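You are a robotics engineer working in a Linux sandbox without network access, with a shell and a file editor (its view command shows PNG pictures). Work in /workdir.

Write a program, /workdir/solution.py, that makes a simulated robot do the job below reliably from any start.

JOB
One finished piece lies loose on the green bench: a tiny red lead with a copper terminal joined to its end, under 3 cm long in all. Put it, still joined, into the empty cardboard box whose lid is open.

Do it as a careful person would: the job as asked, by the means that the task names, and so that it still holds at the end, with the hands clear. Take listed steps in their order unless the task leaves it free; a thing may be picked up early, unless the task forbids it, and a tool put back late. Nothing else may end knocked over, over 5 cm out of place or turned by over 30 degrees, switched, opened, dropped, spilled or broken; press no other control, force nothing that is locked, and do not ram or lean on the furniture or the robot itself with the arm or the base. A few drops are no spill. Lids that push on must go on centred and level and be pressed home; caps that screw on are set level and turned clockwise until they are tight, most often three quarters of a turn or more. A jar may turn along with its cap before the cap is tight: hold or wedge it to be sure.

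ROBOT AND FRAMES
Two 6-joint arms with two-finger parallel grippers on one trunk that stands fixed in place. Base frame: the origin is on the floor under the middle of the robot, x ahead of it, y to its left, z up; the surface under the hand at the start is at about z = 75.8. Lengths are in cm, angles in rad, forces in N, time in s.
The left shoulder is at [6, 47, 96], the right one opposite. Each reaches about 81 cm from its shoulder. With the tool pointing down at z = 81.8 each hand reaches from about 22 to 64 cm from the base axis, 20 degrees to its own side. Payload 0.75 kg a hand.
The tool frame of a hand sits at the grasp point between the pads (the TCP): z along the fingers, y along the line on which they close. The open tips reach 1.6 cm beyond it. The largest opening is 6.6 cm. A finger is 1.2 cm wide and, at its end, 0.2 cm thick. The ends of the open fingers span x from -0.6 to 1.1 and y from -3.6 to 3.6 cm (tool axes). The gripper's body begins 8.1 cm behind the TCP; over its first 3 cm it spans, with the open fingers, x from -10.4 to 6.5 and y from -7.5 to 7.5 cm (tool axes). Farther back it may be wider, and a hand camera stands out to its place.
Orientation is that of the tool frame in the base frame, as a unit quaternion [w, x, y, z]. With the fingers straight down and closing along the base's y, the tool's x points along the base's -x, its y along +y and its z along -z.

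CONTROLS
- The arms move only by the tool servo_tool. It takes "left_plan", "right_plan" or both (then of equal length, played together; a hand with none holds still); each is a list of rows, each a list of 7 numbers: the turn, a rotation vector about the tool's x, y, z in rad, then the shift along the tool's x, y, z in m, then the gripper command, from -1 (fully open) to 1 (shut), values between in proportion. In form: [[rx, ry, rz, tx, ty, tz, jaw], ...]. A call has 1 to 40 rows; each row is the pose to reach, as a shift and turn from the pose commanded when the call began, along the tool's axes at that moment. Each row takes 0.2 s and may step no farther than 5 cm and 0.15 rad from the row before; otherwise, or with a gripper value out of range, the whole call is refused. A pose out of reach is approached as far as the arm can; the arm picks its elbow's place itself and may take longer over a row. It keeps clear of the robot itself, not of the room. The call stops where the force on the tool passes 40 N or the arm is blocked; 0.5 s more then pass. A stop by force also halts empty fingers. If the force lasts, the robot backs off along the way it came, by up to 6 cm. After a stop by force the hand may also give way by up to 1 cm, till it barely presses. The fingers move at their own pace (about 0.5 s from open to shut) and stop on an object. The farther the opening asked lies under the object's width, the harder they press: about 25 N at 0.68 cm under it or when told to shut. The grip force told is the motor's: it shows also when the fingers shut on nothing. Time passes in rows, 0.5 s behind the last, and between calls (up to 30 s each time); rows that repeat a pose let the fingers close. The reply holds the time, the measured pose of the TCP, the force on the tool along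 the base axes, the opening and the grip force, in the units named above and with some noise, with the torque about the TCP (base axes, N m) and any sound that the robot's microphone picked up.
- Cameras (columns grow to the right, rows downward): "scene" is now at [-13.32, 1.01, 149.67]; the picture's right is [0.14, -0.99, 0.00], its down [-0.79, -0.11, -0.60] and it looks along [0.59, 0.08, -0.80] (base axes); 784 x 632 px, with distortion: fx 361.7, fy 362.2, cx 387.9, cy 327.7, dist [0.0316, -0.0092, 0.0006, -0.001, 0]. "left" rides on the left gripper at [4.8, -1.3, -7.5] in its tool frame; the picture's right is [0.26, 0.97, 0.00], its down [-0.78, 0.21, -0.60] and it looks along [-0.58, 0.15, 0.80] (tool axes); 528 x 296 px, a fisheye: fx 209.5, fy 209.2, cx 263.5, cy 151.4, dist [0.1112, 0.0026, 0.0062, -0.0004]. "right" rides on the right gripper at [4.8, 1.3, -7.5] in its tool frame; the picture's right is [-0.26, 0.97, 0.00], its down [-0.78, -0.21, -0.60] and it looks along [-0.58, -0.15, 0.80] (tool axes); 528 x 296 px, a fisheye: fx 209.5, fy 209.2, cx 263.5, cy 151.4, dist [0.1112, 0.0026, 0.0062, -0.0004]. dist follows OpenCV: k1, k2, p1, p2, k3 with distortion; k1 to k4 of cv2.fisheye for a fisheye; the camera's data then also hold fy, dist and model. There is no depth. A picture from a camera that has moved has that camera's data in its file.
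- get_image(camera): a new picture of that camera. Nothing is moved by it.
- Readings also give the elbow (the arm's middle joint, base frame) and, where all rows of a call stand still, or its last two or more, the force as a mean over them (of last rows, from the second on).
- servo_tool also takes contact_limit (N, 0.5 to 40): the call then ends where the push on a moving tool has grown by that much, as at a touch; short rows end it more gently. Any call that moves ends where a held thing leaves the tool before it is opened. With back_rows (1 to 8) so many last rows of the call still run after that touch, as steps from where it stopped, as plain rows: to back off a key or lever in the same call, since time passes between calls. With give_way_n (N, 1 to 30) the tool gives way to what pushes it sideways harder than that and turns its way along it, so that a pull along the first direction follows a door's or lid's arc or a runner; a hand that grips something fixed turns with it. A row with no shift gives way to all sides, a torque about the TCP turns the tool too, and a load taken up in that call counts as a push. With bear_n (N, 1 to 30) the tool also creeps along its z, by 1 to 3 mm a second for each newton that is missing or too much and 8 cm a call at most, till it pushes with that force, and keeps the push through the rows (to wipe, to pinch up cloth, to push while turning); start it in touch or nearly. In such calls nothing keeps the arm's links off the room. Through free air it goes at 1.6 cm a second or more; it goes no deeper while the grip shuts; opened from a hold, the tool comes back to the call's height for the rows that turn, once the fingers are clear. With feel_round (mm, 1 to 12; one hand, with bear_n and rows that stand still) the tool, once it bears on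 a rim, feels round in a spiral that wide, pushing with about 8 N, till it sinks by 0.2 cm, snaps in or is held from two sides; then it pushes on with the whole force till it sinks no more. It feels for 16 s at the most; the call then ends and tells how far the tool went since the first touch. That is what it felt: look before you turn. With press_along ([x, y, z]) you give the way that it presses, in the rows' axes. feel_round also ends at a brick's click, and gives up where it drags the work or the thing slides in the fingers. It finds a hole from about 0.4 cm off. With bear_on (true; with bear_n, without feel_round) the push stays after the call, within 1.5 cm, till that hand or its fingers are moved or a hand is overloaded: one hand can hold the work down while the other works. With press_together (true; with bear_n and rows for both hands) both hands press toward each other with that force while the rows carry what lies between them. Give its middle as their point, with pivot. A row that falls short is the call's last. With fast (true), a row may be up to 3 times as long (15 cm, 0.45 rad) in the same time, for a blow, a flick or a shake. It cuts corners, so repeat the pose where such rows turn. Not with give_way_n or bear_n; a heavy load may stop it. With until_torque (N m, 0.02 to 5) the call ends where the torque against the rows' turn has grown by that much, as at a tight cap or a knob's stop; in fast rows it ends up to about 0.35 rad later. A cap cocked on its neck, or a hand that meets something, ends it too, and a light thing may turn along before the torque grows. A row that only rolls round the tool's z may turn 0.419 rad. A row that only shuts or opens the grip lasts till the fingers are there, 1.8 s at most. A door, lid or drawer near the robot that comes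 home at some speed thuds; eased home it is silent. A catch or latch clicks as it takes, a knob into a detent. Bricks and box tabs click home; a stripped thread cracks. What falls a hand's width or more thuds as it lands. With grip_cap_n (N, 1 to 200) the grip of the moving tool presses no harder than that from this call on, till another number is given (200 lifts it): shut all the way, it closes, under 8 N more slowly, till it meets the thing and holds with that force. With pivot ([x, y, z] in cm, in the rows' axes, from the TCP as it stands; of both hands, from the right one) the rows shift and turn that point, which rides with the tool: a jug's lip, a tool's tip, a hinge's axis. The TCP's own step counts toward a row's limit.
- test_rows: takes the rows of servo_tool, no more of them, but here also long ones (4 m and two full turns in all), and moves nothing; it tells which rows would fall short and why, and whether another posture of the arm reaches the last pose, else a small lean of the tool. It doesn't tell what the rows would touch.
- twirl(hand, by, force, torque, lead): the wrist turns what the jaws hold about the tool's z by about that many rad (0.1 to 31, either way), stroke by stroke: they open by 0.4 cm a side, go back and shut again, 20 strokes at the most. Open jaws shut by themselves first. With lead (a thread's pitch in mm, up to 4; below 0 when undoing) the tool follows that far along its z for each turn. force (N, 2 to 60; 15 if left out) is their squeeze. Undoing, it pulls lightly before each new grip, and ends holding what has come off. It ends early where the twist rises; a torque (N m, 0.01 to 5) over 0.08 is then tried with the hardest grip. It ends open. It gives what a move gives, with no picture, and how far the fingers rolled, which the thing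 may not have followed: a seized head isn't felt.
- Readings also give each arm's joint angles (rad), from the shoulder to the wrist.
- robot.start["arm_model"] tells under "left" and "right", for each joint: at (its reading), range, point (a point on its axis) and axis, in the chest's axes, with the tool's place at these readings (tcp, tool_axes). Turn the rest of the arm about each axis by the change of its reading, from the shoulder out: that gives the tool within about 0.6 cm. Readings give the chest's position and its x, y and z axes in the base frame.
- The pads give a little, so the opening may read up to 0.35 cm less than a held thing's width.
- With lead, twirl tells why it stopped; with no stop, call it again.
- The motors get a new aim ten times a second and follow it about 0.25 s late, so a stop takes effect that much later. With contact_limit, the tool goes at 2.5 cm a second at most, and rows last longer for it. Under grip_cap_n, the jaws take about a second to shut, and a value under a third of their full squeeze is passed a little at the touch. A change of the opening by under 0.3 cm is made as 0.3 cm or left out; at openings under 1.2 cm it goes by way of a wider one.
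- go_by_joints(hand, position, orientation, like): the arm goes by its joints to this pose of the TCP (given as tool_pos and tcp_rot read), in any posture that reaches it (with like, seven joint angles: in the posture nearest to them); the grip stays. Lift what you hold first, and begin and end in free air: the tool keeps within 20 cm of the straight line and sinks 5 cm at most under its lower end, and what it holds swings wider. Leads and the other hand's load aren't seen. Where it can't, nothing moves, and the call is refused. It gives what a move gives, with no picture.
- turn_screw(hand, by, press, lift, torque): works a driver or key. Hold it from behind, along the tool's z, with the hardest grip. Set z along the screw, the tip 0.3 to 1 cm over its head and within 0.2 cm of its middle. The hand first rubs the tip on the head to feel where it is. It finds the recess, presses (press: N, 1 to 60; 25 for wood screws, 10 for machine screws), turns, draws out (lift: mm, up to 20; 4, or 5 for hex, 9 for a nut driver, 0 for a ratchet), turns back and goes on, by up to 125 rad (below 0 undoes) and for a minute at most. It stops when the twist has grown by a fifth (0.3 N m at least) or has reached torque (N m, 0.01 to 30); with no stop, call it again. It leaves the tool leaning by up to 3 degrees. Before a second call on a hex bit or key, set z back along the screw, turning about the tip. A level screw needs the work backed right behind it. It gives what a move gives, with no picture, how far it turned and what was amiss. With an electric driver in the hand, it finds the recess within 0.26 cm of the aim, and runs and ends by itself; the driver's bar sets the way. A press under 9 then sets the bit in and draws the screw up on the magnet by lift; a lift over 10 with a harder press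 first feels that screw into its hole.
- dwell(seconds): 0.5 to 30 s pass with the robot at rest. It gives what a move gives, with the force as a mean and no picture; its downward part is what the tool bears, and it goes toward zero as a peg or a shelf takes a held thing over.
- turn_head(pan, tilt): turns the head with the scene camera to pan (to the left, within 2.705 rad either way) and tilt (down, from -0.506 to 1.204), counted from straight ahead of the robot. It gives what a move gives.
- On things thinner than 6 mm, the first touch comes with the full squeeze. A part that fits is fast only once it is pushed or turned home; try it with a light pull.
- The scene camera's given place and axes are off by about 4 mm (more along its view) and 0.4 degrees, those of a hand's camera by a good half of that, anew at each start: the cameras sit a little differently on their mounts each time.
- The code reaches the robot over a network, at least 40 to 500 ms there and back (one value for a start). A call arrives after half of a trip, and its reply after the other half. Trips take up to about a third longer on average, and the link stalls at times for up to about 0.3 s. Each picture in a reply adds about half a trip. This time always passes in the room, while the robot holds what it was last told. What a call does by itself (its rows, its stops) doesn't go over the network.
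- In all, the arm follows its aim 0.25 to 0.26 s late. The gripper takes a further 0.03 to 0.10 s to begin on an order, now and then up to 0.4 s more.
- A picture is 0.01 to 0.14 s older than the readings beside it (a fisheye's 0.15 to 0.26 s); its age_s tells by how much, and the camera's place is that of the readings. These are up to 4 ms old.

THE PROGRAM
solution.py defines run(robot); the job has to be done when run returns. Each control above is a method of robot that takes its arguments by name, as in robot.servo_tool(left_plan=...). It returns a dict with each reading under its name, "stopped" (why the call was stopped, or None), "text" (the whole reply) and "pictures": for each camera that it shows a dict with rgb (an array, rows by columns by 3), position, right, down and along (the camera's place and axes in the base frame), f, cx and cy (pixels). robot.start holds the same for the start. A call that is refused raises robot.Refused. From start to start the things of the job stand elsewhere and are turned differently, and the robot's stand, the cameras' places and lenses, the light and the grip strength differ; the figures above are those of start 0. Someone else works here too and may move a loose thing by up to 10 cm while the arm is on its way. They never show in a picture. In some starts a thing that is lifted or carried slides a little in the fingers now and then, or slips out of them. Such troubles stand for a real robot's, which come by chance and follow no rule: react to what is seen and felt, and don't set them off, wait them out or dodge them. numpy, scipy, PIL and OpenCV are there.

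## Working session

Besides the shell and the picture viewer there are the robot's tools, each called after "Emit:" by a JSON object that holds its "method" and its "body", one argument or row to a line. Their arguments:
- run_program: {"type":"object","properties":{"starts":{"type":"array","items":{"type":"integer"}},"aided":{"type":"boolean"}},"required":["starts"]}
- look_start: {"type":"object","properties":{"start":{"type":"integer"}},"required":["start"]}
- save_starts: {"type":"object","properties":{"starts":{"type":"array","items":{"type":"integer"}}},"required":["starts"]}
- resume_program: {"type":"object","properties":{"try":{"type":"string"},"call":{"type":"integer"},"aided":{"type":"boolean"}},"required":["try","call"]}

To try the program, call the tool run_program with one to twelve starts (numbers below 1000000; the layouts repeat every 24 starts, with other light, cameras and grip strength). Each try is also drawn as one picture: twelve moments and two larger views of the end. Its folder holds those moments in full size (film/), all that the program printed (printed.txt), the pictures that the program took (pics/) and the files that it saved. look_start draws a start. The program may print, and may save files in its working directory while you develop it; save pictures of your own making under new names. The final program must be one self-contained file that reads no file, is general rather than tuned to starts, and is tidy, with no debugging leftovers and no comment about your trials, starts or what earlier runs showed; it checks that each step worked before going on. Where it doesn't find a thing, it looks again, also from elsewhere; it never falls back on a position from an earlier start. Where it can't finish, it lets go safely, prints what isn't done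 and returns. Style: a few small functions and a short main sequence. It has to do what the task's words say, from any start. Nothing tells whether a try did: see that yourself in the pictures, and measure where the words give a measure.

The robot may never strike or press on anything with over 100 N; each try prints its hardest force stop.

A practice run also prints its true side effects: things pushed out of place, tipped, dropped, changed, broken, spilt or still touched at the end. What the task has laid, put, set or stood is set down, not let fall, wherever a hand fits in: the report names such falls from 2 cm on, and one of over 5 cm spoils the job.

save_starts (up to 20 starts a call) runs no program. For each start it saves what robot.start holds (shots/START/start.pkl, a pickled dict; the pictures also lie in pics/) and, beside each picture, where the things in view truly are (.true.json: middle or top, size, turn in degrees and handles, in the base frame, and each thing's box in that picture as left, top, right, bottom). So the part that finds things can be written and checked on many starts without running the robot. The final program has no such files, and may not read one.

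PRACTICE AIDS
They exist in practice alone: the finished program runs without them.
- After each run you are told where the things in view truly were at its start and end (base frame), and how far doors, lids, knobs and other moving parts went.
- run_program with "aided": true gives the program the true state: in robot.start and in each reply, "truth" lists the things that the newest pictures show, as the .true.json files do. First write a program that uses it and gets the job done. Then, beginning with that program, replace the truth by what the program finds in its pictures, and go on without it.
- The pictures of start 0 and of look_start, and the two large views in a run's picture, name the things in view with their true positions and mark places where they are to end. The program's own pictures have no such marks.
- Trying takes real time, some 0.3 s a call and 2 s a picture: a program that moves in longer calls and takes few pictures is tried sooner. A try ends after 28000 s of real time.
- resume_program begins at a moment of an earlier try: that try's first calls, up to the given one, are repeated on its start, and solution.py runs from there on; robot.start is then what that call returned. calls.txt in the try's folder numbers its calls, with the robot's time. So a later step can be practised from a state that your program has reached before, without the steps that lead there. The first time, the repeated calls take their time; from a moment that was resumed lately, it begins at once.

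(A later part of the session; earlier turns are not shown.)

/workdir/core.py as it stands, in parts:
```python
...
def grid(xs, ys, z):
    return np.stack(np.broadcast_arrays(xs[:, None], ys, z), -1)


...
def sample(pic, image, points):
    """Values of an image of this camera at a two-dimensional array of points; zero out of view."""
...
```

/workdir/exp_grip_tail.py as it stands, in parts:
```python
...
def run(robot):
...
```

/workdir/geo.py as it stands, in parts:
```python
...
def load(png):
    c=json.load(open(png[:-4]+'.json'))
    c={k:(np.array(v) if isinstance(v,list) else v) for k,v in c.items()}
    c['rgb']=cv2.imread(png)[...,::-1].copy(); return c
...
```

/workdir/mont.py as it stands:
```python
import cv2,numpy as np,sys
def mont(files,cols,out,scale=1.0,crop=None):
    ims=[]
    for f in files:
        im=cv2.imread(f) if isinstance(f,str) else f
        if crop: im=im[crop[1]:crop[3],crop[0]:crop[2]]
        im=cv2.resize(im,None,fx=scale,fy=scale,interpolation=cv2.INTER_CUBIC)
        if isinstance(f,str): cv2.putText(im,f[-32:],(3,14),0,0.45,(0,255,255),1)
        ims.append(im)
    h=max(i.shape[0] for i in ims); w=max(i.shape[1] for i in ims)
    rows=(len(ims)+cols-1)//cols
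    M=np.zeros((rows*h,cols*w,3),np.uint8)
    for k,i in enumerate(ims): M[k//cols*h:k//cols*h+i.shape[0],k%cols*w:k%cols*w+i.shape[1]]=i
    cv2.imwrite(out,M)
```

Emit:
{"method": "run_program", "body": {
  "starts": [0,1,2,4,6,12],
  "aided": true
}}

```text
start 0: the program ran to its end; ended at 44 s after 34 calls; force stops 0; side effects: none; picture: runs/010_start0/film.png
truly, at the start (base frame, cm): joined copper terminal middle [37.0, -5.0, 76.3], turned 0.0 degrees; packing box middle [42.7, 19.5, 79.2], turned -12.0 degrees; packing box lid middle [45.6, 33.5, 86.4], turned to 150.0 degrees (shut 0.0, open 150.0); joined red lead middle [38.1, -4.9, 76.2], turned 0.0 degrees; power bank middle [35.5, 37.0, 77.1], turned -98.0 degrees; used blue glove middle [46.7, 47.0, 81.3]; teal scrap pail middle [46.4, 47.4, 81.3], turned -90.0 degrees; earphone cord middle [46.1, 36.2, 76.1]; earphone middle [39.3, 46.2, 76.7], turned -85.0 degrees; tea bottle cap middle [53.3, 60.7, 93.3], turned -162.0 degrees; parts scale tare button middle [58.4, 5.5, 77.9], slid to -0.0 (shut 0.0, open 0.2)
truly, at the end (base frame, cm): joined copper terminal middle [34.2, 5.1, 76.3], turned -6.0 degrees; packing box middle [42.7, 19.5, 79.2], turned -12.0 degrees; joined red lead middle [34.3, 6.2, 76.1], turned -7.0 degrees; parts scale tare button middle [58.4, 5.5, 77.9], slid to -0.0 (shut 0.0, open 0.2); parts scoop middle [66.0, -15.0, 77.6], turned 0.0 degrees; parts scale middle [67.0, 11.0, 76.9], turned -90.0 degrees; packing box lid middle [45.6, 33.5, 86.4], turned to 150.0 degrees (shut 0.0, open 150.0); power bank middle [35.5, 37.0, 77.1], turned -98.0 degrees; earphone middle [39.3, 46.2, 76.7], turned -85.0 degrees; used blue glove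 middle [46.7, 47.0, 81.3]; teal scrap pail middle [46.4, 47.4, 81.3], turned -90.0 degrees; tea bottle cap middle [53.3, 60.7, 93.3], turned -162.0 degrees; earphone cord middle [46.1, 36.2, 76.1]; phone middle [40.6, 59.8, 76.4], turned -102.0 degrees; tea bottle middle [53.3, 60.7, 85.0], turned -162.0 degrees
truly, parts that move: packing box lid turns from 0 (shut) to 150 (open) degrees: 150 at the start, 150 to 150 on the way, 150 at the end; parts scale tare button slides from 0 (shut) to 2 (open) mm: -0 at the start, -0 to -0 on the way, -0 at the end
['stopped', 'text', 'time', 'chest position', 'chest axes', 'head pan, tilt', 'truth', 'pictures']
0 d -0.49 seen -0.76/0.05 skew -175 lean 14 ('cap', 10) gap 0.04 F 2.4 z [76.3, 76.1] | - | - | - | - | - | sep 1.12
lost

start 1: the program ran to its end; ended at 254 s after 246 calls; force stops 0; side effects: none; picture: runs/010_start1/film.png
truly, at the start (base frame, cm): packing box middle [37.4, 8.5, 79.2], turned -6.0 degrees; packing box lid middle [39.0, 22.7, 86.4], turned to 150.0 degrees (shut 0.0, open 150.0); power bank middle [30.5, 32.0, 77.1], turned -98.0 degrees; earphone cord middle [41.1, 31.2, 76.1]; parts scale tare button middle [53.4, 0.5, 77.9], slid to -0.0 (shut 0.0, open 0.2); used blue glove middle [41.7, 42.0, 81.3]; teal scrap pail middle [41.4, 42.4, 81.3], turned -90.0 degrees; earphone middle [34.3, 41.2, 76.7], turned -85.0 degrees; parts scale middle [62.0, 6.0, 76.9], turned -90.0 degrees
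truly, at the end (base frame, cm): joined copper terminal middle [32.2, -7.9, 76.2], turned 106.0 degrees; packing box middle [37.4, 8.5, 79.2], turned -6.0 degrees; joined red lead middle [33.2, -7.5, 76.2], turned 106.0 degrees; parts scale tare button middle [53.4, 0.5, 77.9], slid to -0.0 (shut 0.0, open 0.2); parts scoop middle [61.0, -20.0, 77.6], turned 0.0 degrees; packing box lid middle [39.0, 22.7, 86.4], turned to 150.0 degrees (shut 0.0, open 150.0); parts scale middle [62.0, 6.0, 76.9], turned -90.0 degrees; used blue glove middle [41.7, 42.0, 81.3]; tea bottle cap middle [48.3, 55.7, 93.3], turned -162.0 degrees; power bank middle [30.5, 32.0, 77.1], turned -98.0 degrees; teal scrap pail middle [41.4, 42.4, 81.3], turned -90.0 degrees; earphone middle [34.3, 41.2, 76.7], turned -85.0 degrees; phone middle [35.6, 54.8, 76.4], turned -102.0 degrees; tea bottle middle [48.3, 55.7, 85.0], turned -162.0 degrees; earphone cord middle [41.1, 31.2, 76.1]
truly, parts that move: packing box lid turns from 0 (shut) to 150 (open) degrees: 150 at the start, 150 to 150 on the way, 150 at the end; parts scale tare button slides from 0 (shut) to 2 (open) mm: -0 at the start, -0 to -0 on the way, -0 at the end
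['stopped', 'text', 'time', 'chest position', 'chest axes', 'head pan, tilt', 'truth', 'pictures']
0 d -0.12 seen -0.49/0.11 skew 180 lean 15 ('cap', 10) gap 0.28 F 8.5 z [79.3, 79.1] | - | - | - | - | - | sep 1.11
1 d -0.35 seen -0.24/-0.33 skew -178 lean 0 ('cap', 200) gap 0.22 F 25.9 z [79.0, 78.9] | - | - | - | - | - | sep 1.12
2 d -0.90 seen -0.97/-0.21 skew -173 lean 0 ('cap', 10) gap 0.25 F 13.8 z [79.3, 79.2] | - | - | - | - | - | sep 1.11
3 d 0.01 seen 0.06/-0.30 skew 168 lean 0 ('cap', 15) gap 0.29 F 16.1 z [79.1, 79.0] | - | - | - | - | - | sep 1.02
4 d -0.03 seen -0.07/0.04 skew 178 lean 14 ('cap', 200) gap 0.26 F 26.3 z [79.3, 79.2] | - | - | - | - | - | sep 1.14
5 d -0.37 seen -0.38/0.05 skew -168 lean 0 ('cap', 15) gap 0.25 F 15.4 z [79.1, 78.9] | - | - | - | - | - | sep 1.10
6 d -0.43 seen -0.44/0.03 skew -178 lean 0 ('cap', 200) gap 0.23 F 25.9 z [78.9, 79.0] | - | - | - | - | - | sep 1.10
7 d -0.23 seen -0.11/-0.10 skew -176 lean 15 ('cap', 200) gap 0.23 F 25.6 z [79.2, 79.3] | - | - | - | - | - | sep 1.02
8 d -0.37 seen -0.43/0.20 skew -168 lean 0 ('cap', 10) gap 0.28 F 11.4 z [78.9, 78.9] | - | - | - | - | - | sep 1.12
9 d -0.47 seen -0.41/-0.41 skew 173 lean 14 ('cap', 10) gap 0.28 F 10.8 z [79.3, 79.3] | - | - | - | - | - | sep 1.17
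10 d -0.72 seen -0.82/0.04 skew 170 lean 0 ('cap', 200) gap 0.23 F 25.6 z [79.1, 79.2] | - | - | - | - | - | sep 1.02
11 d -0.87 seen -0.99/-0.32 skew -175 lean 0 ('cap', 200) gap 0.23 F 26.1 z [79.1, 79.1] | - | - | - | - | - | sep 1.08

start 2: the program ran to its end; ended at 140 s after 135 calls; force stops 0; side effects: lead was pushed out of place; lead came off; picture: runs/010_start2/film.png
truly, at the start (base frame, cm): joined copper terminal middle [27.0, -10.0, 76.3], turned 0.0 degrees; packing box middle [35.0, 4.9, 79.2], turned -89.0 degrees; packing box lid middle [49.3, 5.1, 86.4], turned to 150.0 degrees (shut 0.0, open 150.0); joined red lead middle [28.1, -9.9, 76.2], turned 0.0 degrees; earphone jack middle [46.6, 25.0, 76.3], turned -90.0 degrees; earphone cord middle [36.1, 31.2, 76.1]; parts scale middle [57.0, 6.0, 76.9], turned -90.0 degrees; parts scoop middle [56.0, -20.0, 77.6], turned 0.0 degrees; power bank middle [25.5, 32.0, 77.1], turned -98.0 degrees; used blue glove middle [36.7, 42.0, 81.3]; teal scrap pail middle [36.4, 42.4, 81.3], turned -90.0 degrees; earphone middle [29.3, 41.2, 76.7], turned -85.0 degrees
truly, at the end (base frame, cm): joined copper terminal middle [22.3, -0.8, 76.1], turned -71.0 degrees; packing box middle [35.0, 4.9, 79.2], turned -89.0 degrees; joined red lead middle [26.5, -5.3, 76.2], turned -25.0 degrees; packing box lid middle [49.3, 5.1, 86.4], turned to 150.0 degrees (shut 0.0, open 150.0); tea bottle cap middle [43.3, 55.7, 93.3], turned -162.0 degrees; used blue glove middle [36.7, 42.0, 81.3]; teal scrap pail middle [36.4, 42.4, 81.3], turned -90.0 degrees; earphone middle [29.3, 41.2, 76.7], turned -85.0 degrees; power bank middle [25.5, 32.0, 77.1], turned -98.0 degrees;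 parts scoop middle [56.0, -20.0, 77.6], turned 0.0 degrees; parts scale middle [57.0, 6.0, 76.9], turned -90.0 degrees; tea bottle middle [43.3, 55.7, 85.0], turned -162.0 degrees; phone middle [30.6, 54.8, 76.4], turned -102.0 degrees; earphone cord middle [36.1, 31.2, 76.1]
truly, parts that move: packing box lid turns from 0 (shut) to 150 (open) degrees: 150 at the start, 150 to 150 on the way, 150 at the end; parts scale tare button slides from 0 (shut) to 2 (open) mm: -0 at the start, -0 to -0 on the way, -0 at the end
['stopped', 'text', 'time', 'chest position', 'chest axes', 'head pan, tilt', 'truth', 'pictures']
0 d -0.69 seen -0.63/-0.40 skew -178 lean 15 ('cap', 10) gap 0.26 F 15.2 z [79.8, 79.7] | - | - | - | - | - | sep 1.11
1 d -0.71 seen -0.76/-0.11 skew -178 lean 0 ('cap', 15) gap 0.30 F 15.8 z [79.1, 79.1] | - | - | - | - | - | sep 1.11
2 d 0.07 seen -0.03/-0.19 skew -168 lean 1 ('cap', 200) gap 0.00 F 22.8 z [76.3, 76.2] | - | - | - | - | - | sep 1.12
3 d -0.07 seen -0.15/0.11 skew -171 lean 0 ('cap', 10) gap 0.26 F 9.4 z [79.3, 79.2] | - | - | pop | - | snap | sep 1.08
4 d -0.74 seen -0.96/-0.24 skew 171 lean 1 ('cap', 15) gap 0.00 F 20.4 z [76.2, 76.2] | - | pop | - | - | - | sep 1.08
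5 d -0.18 seen -0.45/-0.22 skew 8 lean 1 ('cap', 200) gap 0.20 F 29.4 z [76.1, 79.4] | - | - | - | - | - | sep 6.16

start 4: the program ran to its end; ended at 110 s after 95 calls; force stops 0; side effects: none; picture: runs/010_start4/film.png
truly, at the start (base frame, cm): packing box middle [29.9, 2.8, 79.2], turned 19.0 degrees; packing box lid middle [25.2, 16.3, 86.4], turned to 150.0 degrees (shut 0.0, open 150.0); parts scoop middle [61.0, -25.0, 77.6], turned 0.0 degrees; power bank middle [30.5, 27.0, 77.1], turned -98.0 degrees; parts scale tare button middle [53.4, -4.5, 77.9], slid to -0.0 (shut 0.0, open 0.2); earphone cord middle [41.1, 26.2, 76.1]; earphone jack middle [51.6, 20.0, 76.3], turned -90.0 degrees; used blue glove middle [41.7, 37.0, 81.3]; teal scrap pail middle [41.4, 37.4, 81.3], turned -90.0 degrees
truly, at the end (base frame, cm): joined copper terminal middle [32.3, -14.8, 76.2], turned 118.0 degrees; packing box middle [29.9, 2.8, 79.2], turned 19.0 degrees; joined red lead middle [33.2, -14.2, 76.2], turned 118.0 degrees; parts scale tare button middle [53.4, -4.5, 77.9], slid to -0.0 (shut 0.0, open 0.2); parts scoop middle [61.0, -25.0, 77.6], turned 0.0 degrees; tea bottle cap middle [48.3, 50.7, 93.3], turned -162.0 degrees; packing box lid middle [25.2, 16.3, 86.4], turned to 150.0 degrees (shut 0.0, open 150.0); parts scale middle [62.0, 1.0, 76.9], turned -90.0 degrees; used blue glove middle [41.7, 37.0, 81.3]; teal scrap pail middle [41.4, 37.4, 81.3], turned -90.0 degrees; earphone middle [34.3, 36.2, 76.7], turned -85.0 degrees; phone middle [35.6, 49.8, 76.4], turned -102.0 degrees; power bank middle [30.5, 27.0, 77.1], turned -98.0 degrees; tea bottle middle [48.3, 50.7, 85.0], turned -162.0 degrees; earphone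 jack middle [51.6, 20.0, 76.3], turned -90.0 degrees; earphone cord middle [41.1, 26.2, 76.1]
truly, parts that move: packing box lid turns from 0 (shut) to 150 (open) degrees: 150 at the start, 150 to 150 on the way, 150 at the end; parts scale tare button slides from 0 (shut) to 2 (open) mm: -0 at the start, -0 to -0 on the way, -0 at the end; nipper handle turns from 0 (shut) to 13 (open) degrees: -0 at the start, -0 to -0 on the way, -0 at the end
['stopped', 'text', 'time', 'chest position', 'chest axes', 'head pan, tilt', 'truth', 'pictures']
0 d 0.08 seen -0.08/-0.25 skew -174 lean 14 ('cap', 200) gap 0.22 F 31.6 z [78.8, 78.7] | - | - | - | - | - | sep 1.14
1 d -0.20 seen -0.09/-0.16 skew -177 lean 0 ('cap', 10) gap 0.28 F 9.6 z [79.2, 79.3] | - | - | - | - | - | sep 1.04
2 d 0.08 seen -0.05/-0.33 skew -174 lean 14 ('cap', 200) gap 0.22 F 31.1 z [78.7, 78.7] | - | - | - | - | - | sep 1.03
3 d -0.89 seen -0.75/0.05 skew -177 lean 0 ('cap', 15) gap 0.25 F 14.1 z [79.1, 79.1] | - | - | - | - | - | sep 1.08
lost

start 6: the program ran to its end; ended at 224 s after 190 calls; force stops 1, the hardest at 40 N; side effects: none; picture: runs/010_start6/film.png
truly, at the start (base frame, cm): packing box middle [53.0, 1.9, 79.2], turned -35.0 degrees; packing box lid middle [61.1, 13.6, 86.4], turned to 150.0 degrees (shut 0.0, open 150.0)
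truly, at the end (base frame, cm): joined copper terminal middle [44.8, -5.9, 76.2], turned -11.0 degrees; packing box middle [53.0, 1.9, 79.2], turned -35.0 degrees; joined red lead middle [44.8, -7.0, 76.2], turned -11.0 degrees; packing box lid middle [61.1, 13.6, 86.4], turned to 150.0 degrees (shut 0.0, open 150.0); parts scoop middle [57.3, -36.1, 77.6], turned -45.0 degrees; parts scale middle [76.4, -18.4, 76.9], turned -135.0 degrees; earphone cord middle [79.4, 14.2, 76.1]; power bank middle [72.5, 22.3, 77.1], turned -143.0 degrees
truly, parts that move: packing box lid turns from 0 (shut) to 150 (open) degrees: 150 at the start, 150 to 150 on the way, 150 at the end; parts scale tare button slides from 0 (shut) to 2 (open) mm: -0 at the start, -0 to -0 on the way, -0 at the end
['stopped', 'text', 'time', 'chest position', 'chest axes', 'head pan, tilt', 'truth', 'pictures']
0 d -0.58 seen -0.85/-0.55 skew -180 lean 15 ('cap', 10) gap 0.00 F 1.4 z [76.1, 76.2] | - | pop | - | - | - | sep 1.03
1 d -0.78 seen -0.71/0.31 skew -179 lean 6 ('cap', 15) gap 0.25 F 16.8 z [78.8, 78.9] | - | snap | - | - | - | sep 1.07
2 d 0.10 seen 0.05/0.15 skew -178 lean 7 ('cap', 10) gap 0.27 F 14.1 z [78.9, 78.8] | - | - | - | - | - | sep 1.14
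3 d -0.79 seen -0.84/-0.06 skew 170 lean 7 ('cap', 200) gap 0.23 F 27.1 z [79.2, 78.9] | - | - | - | - | - | sep 1.07
4 d -0.47 seen -0.64/-0.10 skew -180 lean 13 ('cap', 200) gap 0.00 F 20.9 z [76.3, 76.2] | - | - | pop,snap | - | - | sep 1.14
5 d -0.55 seen -0.81/-0.15 skew 177 lean 9 ('cap', 200) gap 0.23 F 26.8 z [79.8, 79.6] | - | STOP | - | - | - | sep 1.13
6 d -0.53 seen -0.59/0.28 skew 174 lean 8 ('cap', 200) gap 0.29 F 27.2 z [79.1, 79.0] | - | - | - | - | - | sep 1.09
7 d -0.67 seen -0.72/0.29 skew -167 lean 9 ('cap', 200) gap 0.00 F 19.1 z [76.2, 76.2] | - | - | - | - | - | sep 1.14
8 d -0.91 seen -1.16/-0.23 skew 180 lean 7 ('cap', 15) gap 0.00 F 20.6 z [76.2, 76.2] | - | - | - | - | - | sep 1.10
lost

start 12: the program ran to its end; ended at 260 s after 252 calls; force stops 0; side effects: none; picture: runs/010_start12/film.png
truly, at the start (base frame, cm): packing box middle [32.3, -4.8, 79.2], turned 102.0 degrees; packing box lid middle [18.3, -7.7, 86.4], turned to 150.0 degrees (shut 0.0, open 150.0); parts scale tare button middle [53.4, -4.5, 77.9], slid to -0.0 (shut 0.0, open 0.2); power bank middle [30.5, 27.0, 77.1], turned -98.0 degrees; earphone cord middle [41.1, 26.2, 76.1]; earphone jack middle [51.6, 20.0, 76.3], turned -90.0 degrees; parts scale middle [62.0, 1.0, 76.9], turned -90.0 degrees; parts scoop middle [61.0, -25.0, 77.6], turned 0.0 degrees
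truly, at the end (base frame, cm): joined copper terminal middle [33.8, -18.2, 76.2], turned 147.0 degrees; packing box middle [32.3, -4.8, 79.2], turned 102.0 degrees; joined red lead middle [34.3, -17.2, 76.2], turned 147.0 degrees; packing box lid middle [18.3, -7.7, 86.4], turned to 150.0 degrees (shut 0.0, open 150.0); parts scale tare button middle [53.4, -4.5, 77.9], slid to -0.0 (shut 0.0, open 0.2); parts scoop middle [61.0, -25.0, 77.6], turned 0.0 degrees; tea bottle cap middle [48.3, 50.7, 93.3], turned -162.0 degrees; used blue glove middle [41.7, 37.0, 81.3]; teal scrap pail middle [41.4, 37.4, 81.3], turned -90.0 degrees; earphone middle [34.3, 36.2, 76.7], turned -85.0 degrees; parts scale middle [62.0, 1.0, 76.9], turned -90.0 degrees; power bank middle [30.5, 27.0, 77.1], turned -98.0 degrees; phone middle [35.6, 49.8, 76.4], turned -102.0 degrees; tea bottle middle [48.3, 50.7, 85.0], turned -162.0 degrees; earphone cord middle [41.1, 26.2, 76.1]; earphone jack middle [51.6, 20.0, 76.3], turned -90.0 degrees
truly, parts that move: packing box lid turns from 0 (shut) to 150 (open) degrees: 150 at the start, 150 to 150 on the way, 150 at the end; parts scale tare button slides from 0 (shut) to 2 (open) mm: -0 at the start, -0 to -0 on the way, -0 at the end; nipper handle turns from 0 (shut) to 13 (open) degrees: -0 at the start, -0 to -0 on the way, -0 at the end
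['stopped', 'text', 'time', 'chest position', 'chest axes', 'head pan, tilt', 'truth', 'pictures']
0 d -0.80 seen -0.69/0.31 skew -173 lean 4 ('cap', 10) gap 0.32 F 11.1 z [79.1, 78.9] | - | - | - | - | - | sep 1.10
1 d -0.40 seen -0.03/-0.05 skew -160 lean 3 ('cap', 200) gap 0.25 F 33.0 z [79.1, 79.1] | - | - | - | - | - | sep 1.17
2 d -0.32 seen -0.27/0.43 skew -177 lean 3 ('cap', 15) gap 0.25 F 17.3 z [79.0, 79.0] | - | - | - | - | - | sep 1.12
3 d -0.67 seen -0.67/0.35 skew 166 lean 3 ('cap', 15) gap 0.25 F 16.9 z [79.1, 79.2] | - | - | - | - | - | sep 1.08
4 d -0.89 seen -0.75/-0.29 skew -172 lean 15 ('cap', 15) gap 0.25 F 17.1 z [79.1, 79.1] | - | - | - | - | - | sep 1.17
5 d -0.51 seen -0.48/0.16 skew 177 lean 4 ('cap', 15) gap 0.25 F 17.2 z [78.9, 79.0] | - | - | - | - | - | sep 1.08
6 d -0.25 seen -0.54/0.28 skew 164 lean 14 ('cap', 15) gap 0.00 F 25.6 z [76.2, 76.2] | - | - | - | - | - | sep 1.08
7 d -0.88 seen -1.07/-0.37 skew 177 lean 0 ('cap', 10) gap 0.00 F 5.8 z [76.3, 76.2] | - | - | - | - | - | sep 1.09
8 d -0.44 seen -0.28/-0.31 skew 172 lean 0 ('cap', 15) gap 0.00 F 25.3 z [76.3, 76.2] | - | - | - | - | - | sep 1.09
9 d -0.02 seen 0.01/-0.06 skew 167 lean 14 ('cap', 15) gap 0.00 F 25.9 z [76.3, 76.2] | - | - | - | - | - | sep 1.09
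10 d -0.46 seen -0.32/-0.34 skew 176 lean 14 ('cap', 15) gap 0.00 F 25.9 z [76.3, 76.1] | - | STOP | - | - | - | sep 1.08
11 d -0.35 seen -0.05/-0.19 skew -171 lean 0 ('cap', 15) gap 0.25 F 17.4 z [79.2, 79.1] | - | - | - | - | - | sep 1.12
```

```bash
cd /workdir && cat > v_exp.py <<'EOF'
import pickle,cv2,numpy as np,sys
from mont import mont
def ims(run,ks,which=(0,1)):
    L=pickle.load(open(f'runs/{run}/log.pkl','rb')); out=[]
    for k in ks:
        e=L[k]
        for w in which:
            p=e[6][w]; im=p['rgb'][...,::-1]
            im=im[60:180,195:335].copy()
            im=cv2.resize(im,None,fx=2.3,fy=2.3,interpolation=cv2.INTER_CUBIC)
            im=np.uint8(255*(im/255.)**0.7)
            cv2.putText(im,f'{run[4:]} k{k} p{w} {e[7][0]} '+e[0].split('gap ')[-1][:4],(3,14),0,0.5,(0,255,255),1)
            out.append(im)
    return out
EOF
python3 -c "
from v_exp import *
a=ims('010_start0',[0])+ims('010_start2',[2,3,4])+ims('010_start6',[0,4,7,8])+ims('010_start12',[5,6,7,8,9,10,11])
mont(a,6,'v/a.png')
"
```

```text
(no output)
```

View /workdir/v/a.png

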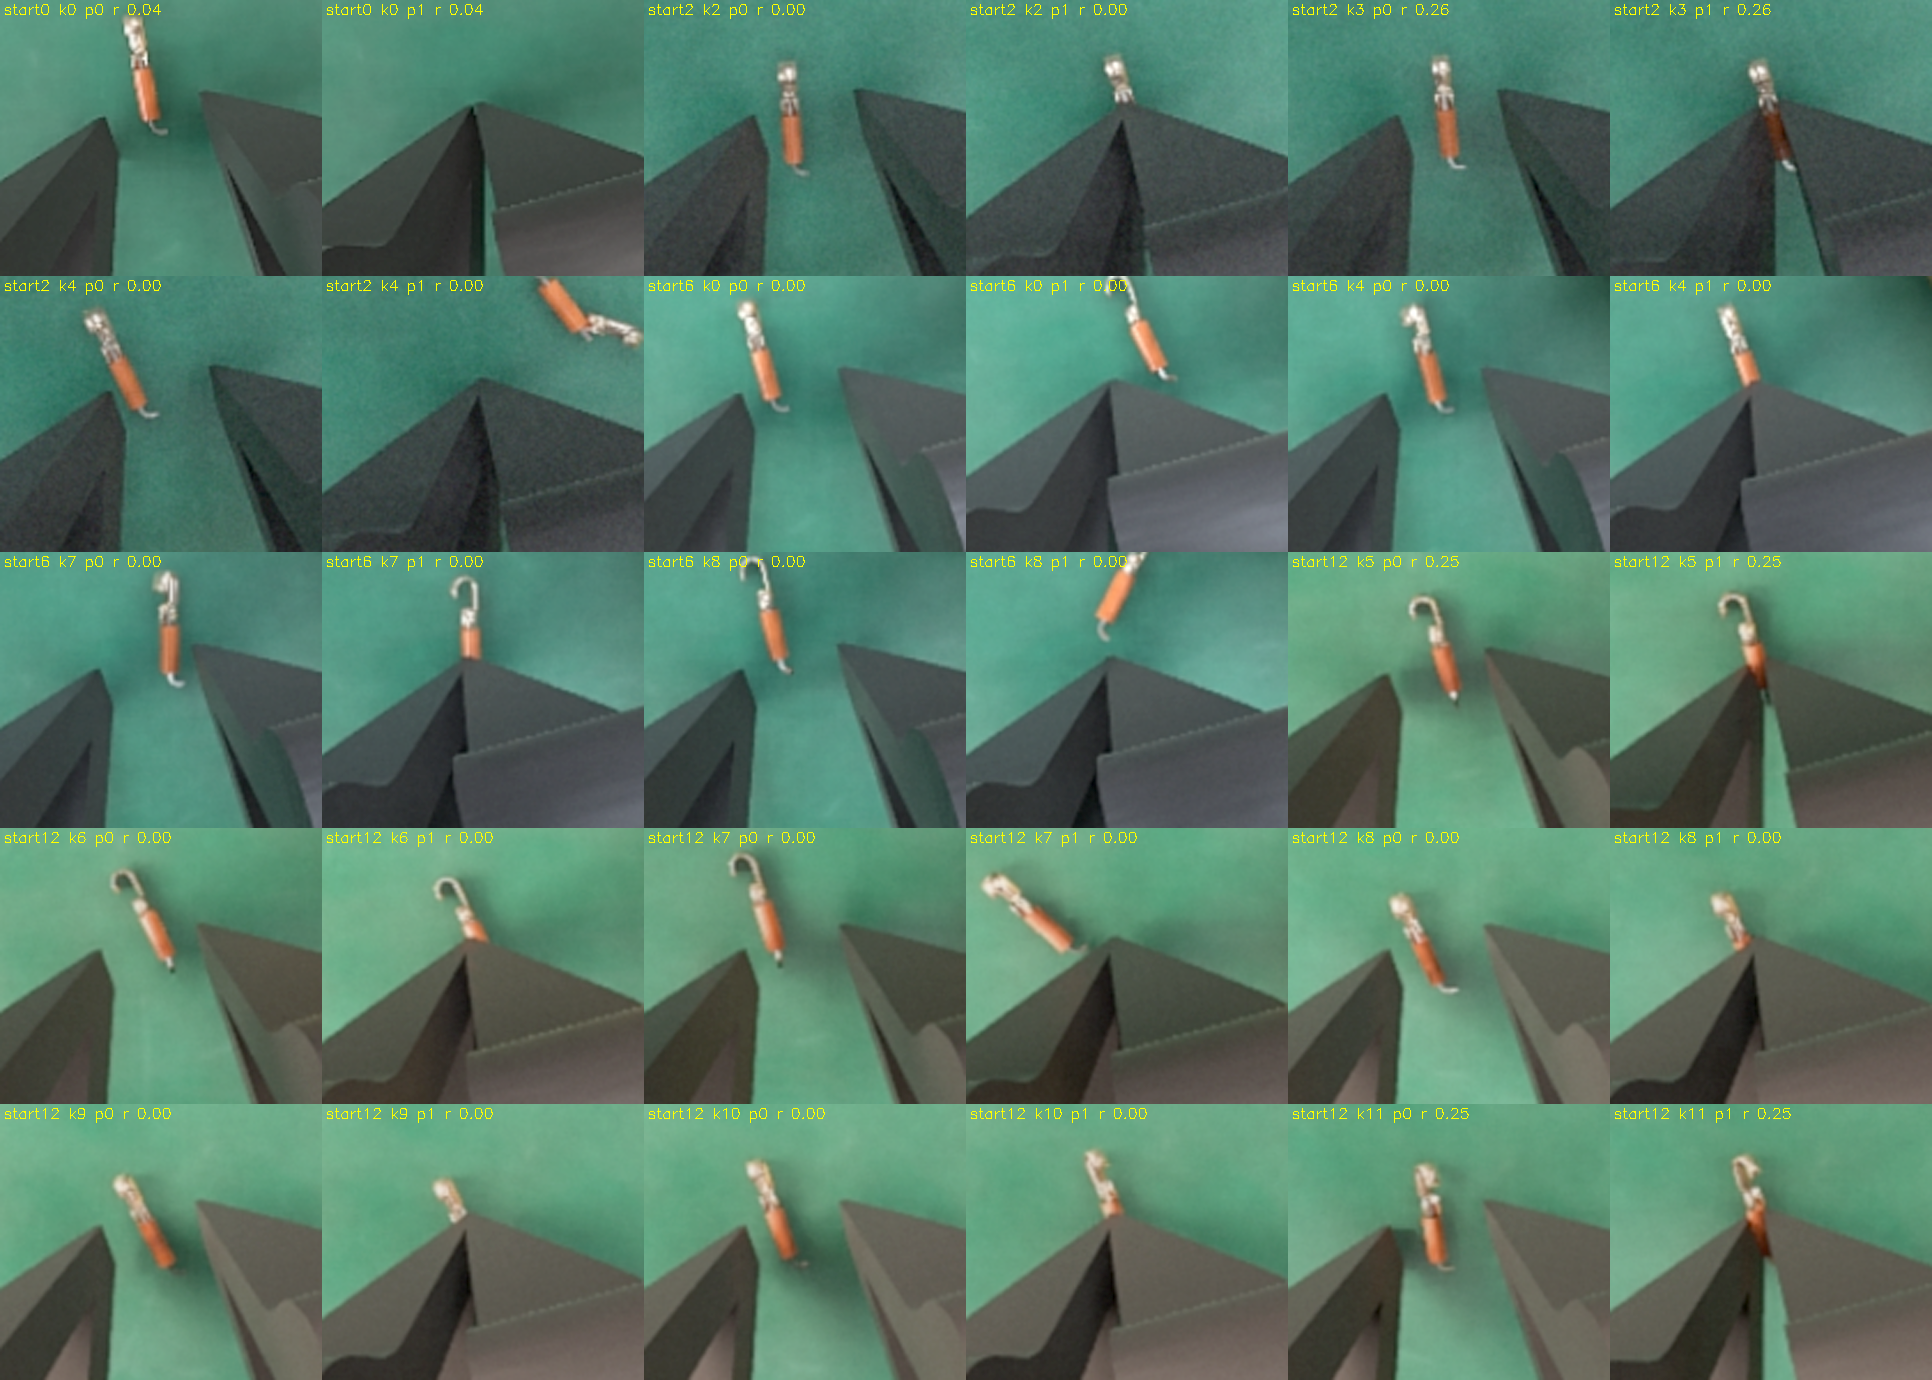

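```bash
cd /workdir && cat > t_h.py <<'EOF'
import pickle,json,glob,numpy as np,sys
import core
np.set_printoptions(suppress=True,precision=2,linewidth=200)
def tool_from_cam(p,side):
    s=1 if side=='left' else -1
    C=np.array([[0.26*s,0.97,0],[-0.78,0.21*s,-0.60],[-0.58,0.15*s,0.80]]); u,_,v=np.linalg.svd(C); C=u@v
    W=np.array([p['right'],p['down'],p['along']])
    A=W.T@C
    tcp=np.array(p['position'])-A@np.array([4.8,-1.3*s,-7.5])
    return tcp+A@core.TIP,A
for run in sys.argv[1:]:
    L=pickle.load(open(f'runs/{run}/log.pkl','rb'))
    side=L[0][7]
    import cv2
    files=sorted(glob.glob(f'runs/{run}/pics/*_{side}.png'))
    sig={cv2.imread(f)[::7,::7,::-1].tobytes():f for f in files}
    print(run)
    for e in L:
        r=[]
        for p in e[6][:2]:
            f=sig.get(np.ascontiguousarray(p['rgb'][::7,::7]).tobytes())
            j=json.load(open(f[:-4]+'.json'))
            t,A=tool_from_cam(j,side); tc,Ac=tool_from_cam(p,side)
            r.append((t,A,Ac))
        print(e[0][:75].ljust(76),'z0 %.2f z1 %.2f'%(r[0][0][2],r[1][0][2]),'dxy',(r[1][0]-r[0][0])[:2],'slope x,y raw',np.degrees(r[0][1][2,:2]).round(0),'corr',np.degrees(r[0][2][2,:2]).round(0))
EOF
python3 t_h.py 010_start2 010_start6 010_start12 010_start1
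```

```text
010_start2
0 d -0.69 seen -0.63/-0.40 skew -178 lean 15 ('cap', 10) gap 0.26 F 15.2 z   z0 76.12 z1 76.11 dxy [0.09 0.12] slope x,y raw [-11.   2.] corr [-14.  -0.]
1 d -0.71 seen -0.76/-0.11 skew -178 lean 0 ('cap', 15) gap 0.30 F 15.8 z [  z0 75.94 z1 75.96 dxy [0.06 0.11] slope x,y raw [3. 2.] corr [ 1. -0.]
2 d 0.07 seen -0.03/-0.19 skew -168 lean 1 ('cap', 200) gap 0.00 F 22.8 z [  z0 76.16 z1 76.24 dxy [0.06 0.08] slope x,y raw [3. 3.] corr [0. 0.]
3 d -0.07 seen -0.15/0.11 skew -171 lean 0 ('cap', 10) gap 0.26 F 9.4 z [79  z0 76.19 z1 76.04 dxy [-0.22 -0.07] slope x,y raw [2. 3.] corr [ 0. -0.]
4 d -0.74 seen -0.96/-0.24 skew 171 lean 1 ('cap', 15) gap 0.00 F 20.4 z [7  z0 76.11 z1 76.09 dxy [0.   0.24] slope x,y raw [3. 3.] corr [0. 0.]
5 d -0.18 seen -0.45/-0.22 skew 8 lean 1 ('cap', 200) gap 0.20 F 29.4 z [76  z0 75.91 z1 75.87 dxy [ 0.15 -0.06] slope x,y raw [-0.  3.] corr [1. 0.]
010_start6
0 d -0.58 seen -0.85/-0.55 skew -180 lean 15 ('cap', 10) gap 0.00 F 1.4 z [  z0 76.39 z1 76.34 dxy [0.04 0.16] slope x,y raw [16.  1.] corr [15.  1.]
1 d -0.78 seen -0.71/0.31 skew -179 lean 6 ('cap', 15) gap 0.25 F 16.8 z [7  z0 76.26 z1 76.18 dxy [0.11 0.11] slope x,y raw [3. 5.] corr [1. 5.]
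2 d 0.10 seen 0.05/0.15 skew -178 lean 7 ('cap', 10) gap 0.27 F 14.1 z [78.  z0 76.30 z1 76.23 dxy [0.16 0.16] slope x,y raw [6. 5.] corr [4. 6.]
3 d -0.79 seen -0.84/-0.06 skew 170 lean 7 ('cap', 200) gap 0.23 F 27.1 z [  z0 76.27 z1 76.29 dxy [0.15 0.19] slope x,y raw [7. 3.] corr [5. 4.]
4 d -0.47 seen -0.64/-0.10 skew -180 lean 13 ('cap', 200) gap 0.00 F 20.9 z  z0 76.46 z1 76.58 dxy [0.21 0.19] slope x,y raw [12.  6.] corr [11.  6.]
5 d -0.55 seen -0.81/-0.15 skew 177 lean 9 ('cap', 200) gap 0.23 F 26.8 z [  z0 76.35 z1 76.31 dxy [0.08 0.1 ] slope x,y raw [8. 6.] corr [6. 6.]
6 d -0.53 seen -0.59/0.28 skew 174 lean 8 ('cap', 200) gap 0.29 F 27.2 z [7  z0 76.34 z1 76.25 dxy [-0.03  0.09] slope x,y raw [8. 4.] corr [7. 5.]
7 d -0.67 seen -0.72/0.29 skew -167 lean 9 ('cap', 200) gap 0.00 F 19.1 z [  z0 76.33 z1 76.50 dxy [0.21 0.21] slope x,y raw [7. 5.] corr [6. 6.]
8 d -0.91 seen -1.16/-0.23 skew 180 lean 7 ('cap', 15) gap 0.00 F 20.6 z [7  z0 76.29 z1 76.19 dxy [0.05 0.11] slope x,y raw [7. 3.] corr [6. 4.]
010_start12
0 d -0.80 seen -0.69/0.31 skew -173 lean 4 ('cap', 10) gap 0.32 F 11.1 z [7  z0 75.93 z1 75.89 dxy [0.02 0.02] slope x,y raw [-2.  2.] corr [1. 3.]
1 d -0.40 seen -0.03/-0.05 skew -160 lean 3 ('cap', 200) gap 0.25 F 33.0 z   z0 75.86 z1 75.84 dxy [0.02 0.01] slope x,y raw [-3.  1.] corr [0. 3.]
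2 d -0.32 seen -0.27/0.43 skew -177 lean 3 ('cap', 15) gap 0.25 F 17.3 z [7  z0 75.90 z1 75.88 dxy [ 0.2  -0.12] slope x,y raw [-4.  1.] corr [-1.  3.]
3 d -0.67 seen -0.67/0.35 skew 166 lean 3 ('cap', 15) gap 0.25 F 16.9 z [79  z0 75.88 z1 75.87 dxy [ 0.27 -0.28] slope x,y raw [-4.  2.] corr [-0.  3.]
4 d -0.89 seen -0.75/-0.29 skew -172 lean 15 ('cap', 15) gap 0.25 F 17.1 z   z0 76.31 z1 76.32 dxy [0.1  0.25] slope x,y raw [-17.  -2.] corr [-14.   0.]
5 d -0.51 seen -0.48/0.16 skew 177 lean 4 ('cap', 15) gap 0.25 F 17.2 z [78  z0 76.15 z1 76.11 dxy [0.13 0.06] slope x,y raw [-5.  1.] corr [-3.  3.]
6 d -0.25 seen -0.54/0.28 skew 164 lean 14 ('cap', 15) gap 0.00 F 25.6 z [7  z0 76.29 z1 76.07 dxy [-0.16 -0.04] slope x,y raw [11. -1.] corr [14.  0.]
7 d -0.88 seen -1.07/-0.37 skew 177 lean 0 ('cap', 10) gap 0.00 F 5.8 z [76  z0 76.25 z1 76.18 dxy [0.1  0.06] slope x,y raw [-3. -2.] corr [0. 0.]
8 d -0.44 seen -0.28/-0.31 skew 172 lean 0 ('cap', 15) gap 0.00 F 25.3 z [7  z0 76.33 z1 76.34 dxy [0.03 0.03] slope x,y raw [-1. -3.] corr [ 0. -0.]
9 d -0.02 seen 0.01/-0.06 skew 167 lean 14 ('cap', 15) gap 0.00 F 25.9 z [7  z0 76.05 z1 76.01 dxy [-0.04 -0.03] slope x,y raw [12. -3.] corr [14.  0.]
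10 d -0.46 seen -0.32/-0.34 skew 176 lean 14 ('cap', 15) gap 0.00 F 25.9 z   z0 75.89 z1 76.03 dxy [0.01 0.08] slope x,y raw [12. -3.] corr [14.  0.]
11 d -0.35 seen -0.05/-0.19 skew -171 lean 0 ('cap', 15) gap 0.25 F 17.4 z   z0 75.99 z1 75.95 dxy [0.07 0.12] slope x,y raw [-1. -3.] corr [0. 0.]
010_start1
0 d -0.12 seen -0.49/0.11 skew 180 lean 15 ('cap', 10) gap 0.28 F 8.5 z [79  z0 76.16 z1 76.19 dxy [0.17 0.09] slope x,y raw [-16.  -3.] corr [-14.   0.]
1 d -0.35 seen -0.24/-0.33 skew -178 lean 0 ('cap', 200) gap 0.22 F 25.9 z   z0 75.82 z1 75.83 dxy [ 0.05 -0.17] slope x,y raw [-2. -3.] corr [0. 0.]
2 d -0.90 seen -0.97/-0.21 skew -173 lean 0 ('cap', 10) gap 0.25 F 13.8 z [  z0 75.81 z1 75.83 dxy [ 0.13 -0.01] slope x,y raw [-1. -3.] corr [ 0. -0.]
3 d 0.01 seen 0.06/-0.30 skew 168 lean 0 ('cap', 15) gap 0.29 F 16.1 z [79.  z0 75.80 z1 75.79 dxy [0.15 0.11] slope x,y raw [-3. -2.] corr [ 0. -0.]
4 d -0.03 seen -0.07/0.04 skew 178 lean 14 ('cap', 200) gap 0.26 F 26.3 z [  z0 76.21 z1 76.20 dxy [0.17 0.06] slope x,y raw [-17.  -2.] corr [-14.   0.]
5 d -0.37 seen -0.38/0.05 skew -168 lean 0 ('cap', 15) gap 0.25 F 15.4 z [7  z0 75.80 z1 75.81 dxy [0.04 0.01] slope x,y raw [-2. -3.] corr [-0. -0.]
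6 d -0.43 seen -0.44/0.03 skew -178 lean 0 ('cap', 200) gap 0.23 F 25.9 z [  z0 75.81 z1 75.80 dxy [ 0.11 -0.1 ] slope x,y raw [-2. -2.] corr [0. 0.]
7 d -0.23 seen -0.11/-0.10 skew -176 lean 15 ('cap', 200) gap 0.23 F 25.6 z  z0 76.14 z1 76.15 dxy [0.24 0.08] slope x,y raw [-16.  -3.] corr [-14.  -0.]
8 d -0.37 seen -0.43/0.20 skew -168 lean 0 ('cap', 10) gap 0.28 F 11.4 z [7  z0 75.79 z1 75.80 dxy [ 0.08 -0.11] slope x,y raw [-1. -3.] corr [ 0. -0.]
9 d -0.47 seen -0.41/-0.41 skew 173 lean 14 ('cap', 10) gap 0.28 F 10.8 z [  z0 76.07 z1 76.11 dxy [0.31 0.03] slope x,y raw [-15.  -3.] corr [-14.  -0.]
10 d -0.72 seen -0.82/0.04 skew 170 lean 0 ('cap', 200) gap 0.23 F 25.6 z [  z0 75.83 z1 75.81 dxy [0.02 0.  ] slope x,y raw [-2. -3.] corr [-0.  0.]
11 d -0.87 seen -0.99/-0.32 skew -175 lean 0 ('cap', 200) gap 0.23 F 26.1 z  z0 75.79 z1 75.80 dxy [ 0.07 -0.14] slope x,y raw [-2. -3.] corr [-0.  0.]
```

```bash
cd /workdir && cat > t_tip.py <<'EOF'
import pickle,json,glob,numpy as np,cv2
import core
from t_h import tool_from_cam
from mont import mont
out=[]
for run,k,w in (('010_start2',2,0),('010_start12',5,0),('010_start1',1,0),('010_start6',2,0),('009_start3',1,0),('009_start3',4,0)):
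    e=pickle.load(open(f'runs/{run}/log.pkl','rb'))[k]; p=e[6][w]; side=e[7]
    t,A=tool_from_cam(p,side); tcp=t-A@core.TIP
    ys=np.arange(-2,2,0.01); xs=np.arange(-2,2,0.01)
    g=core.grid(xs,ys,1.6)@A.T+tcp
    im=core.sample(p,p['rgb'],g)[...,::-1]
    im=np.uint8(255*(im/255.)**0.6)
    for v in np.arange(-1.5,1.6,0.5):
        r=int((v+2)*100); cv2.line(im,(0,r),(25,r),(0,255,255),1); cv2.line(im,(190,r),(210,r),(0,255,255),1); cv2.putText(im,'%.1f'%v,(26,r+4),0,0.4,(0,255,255),1)
        cv2.line(im,(r,385),(r,400),(0,255,255),1)
    cv2.putText(im,run+side,(100,14),0,0.5,(0,255,255),1)
    out.append(im)
mont(out,3,'v/a.png',1.3)
EOF
python3 t_tip.py
```

```text
(no output)
```

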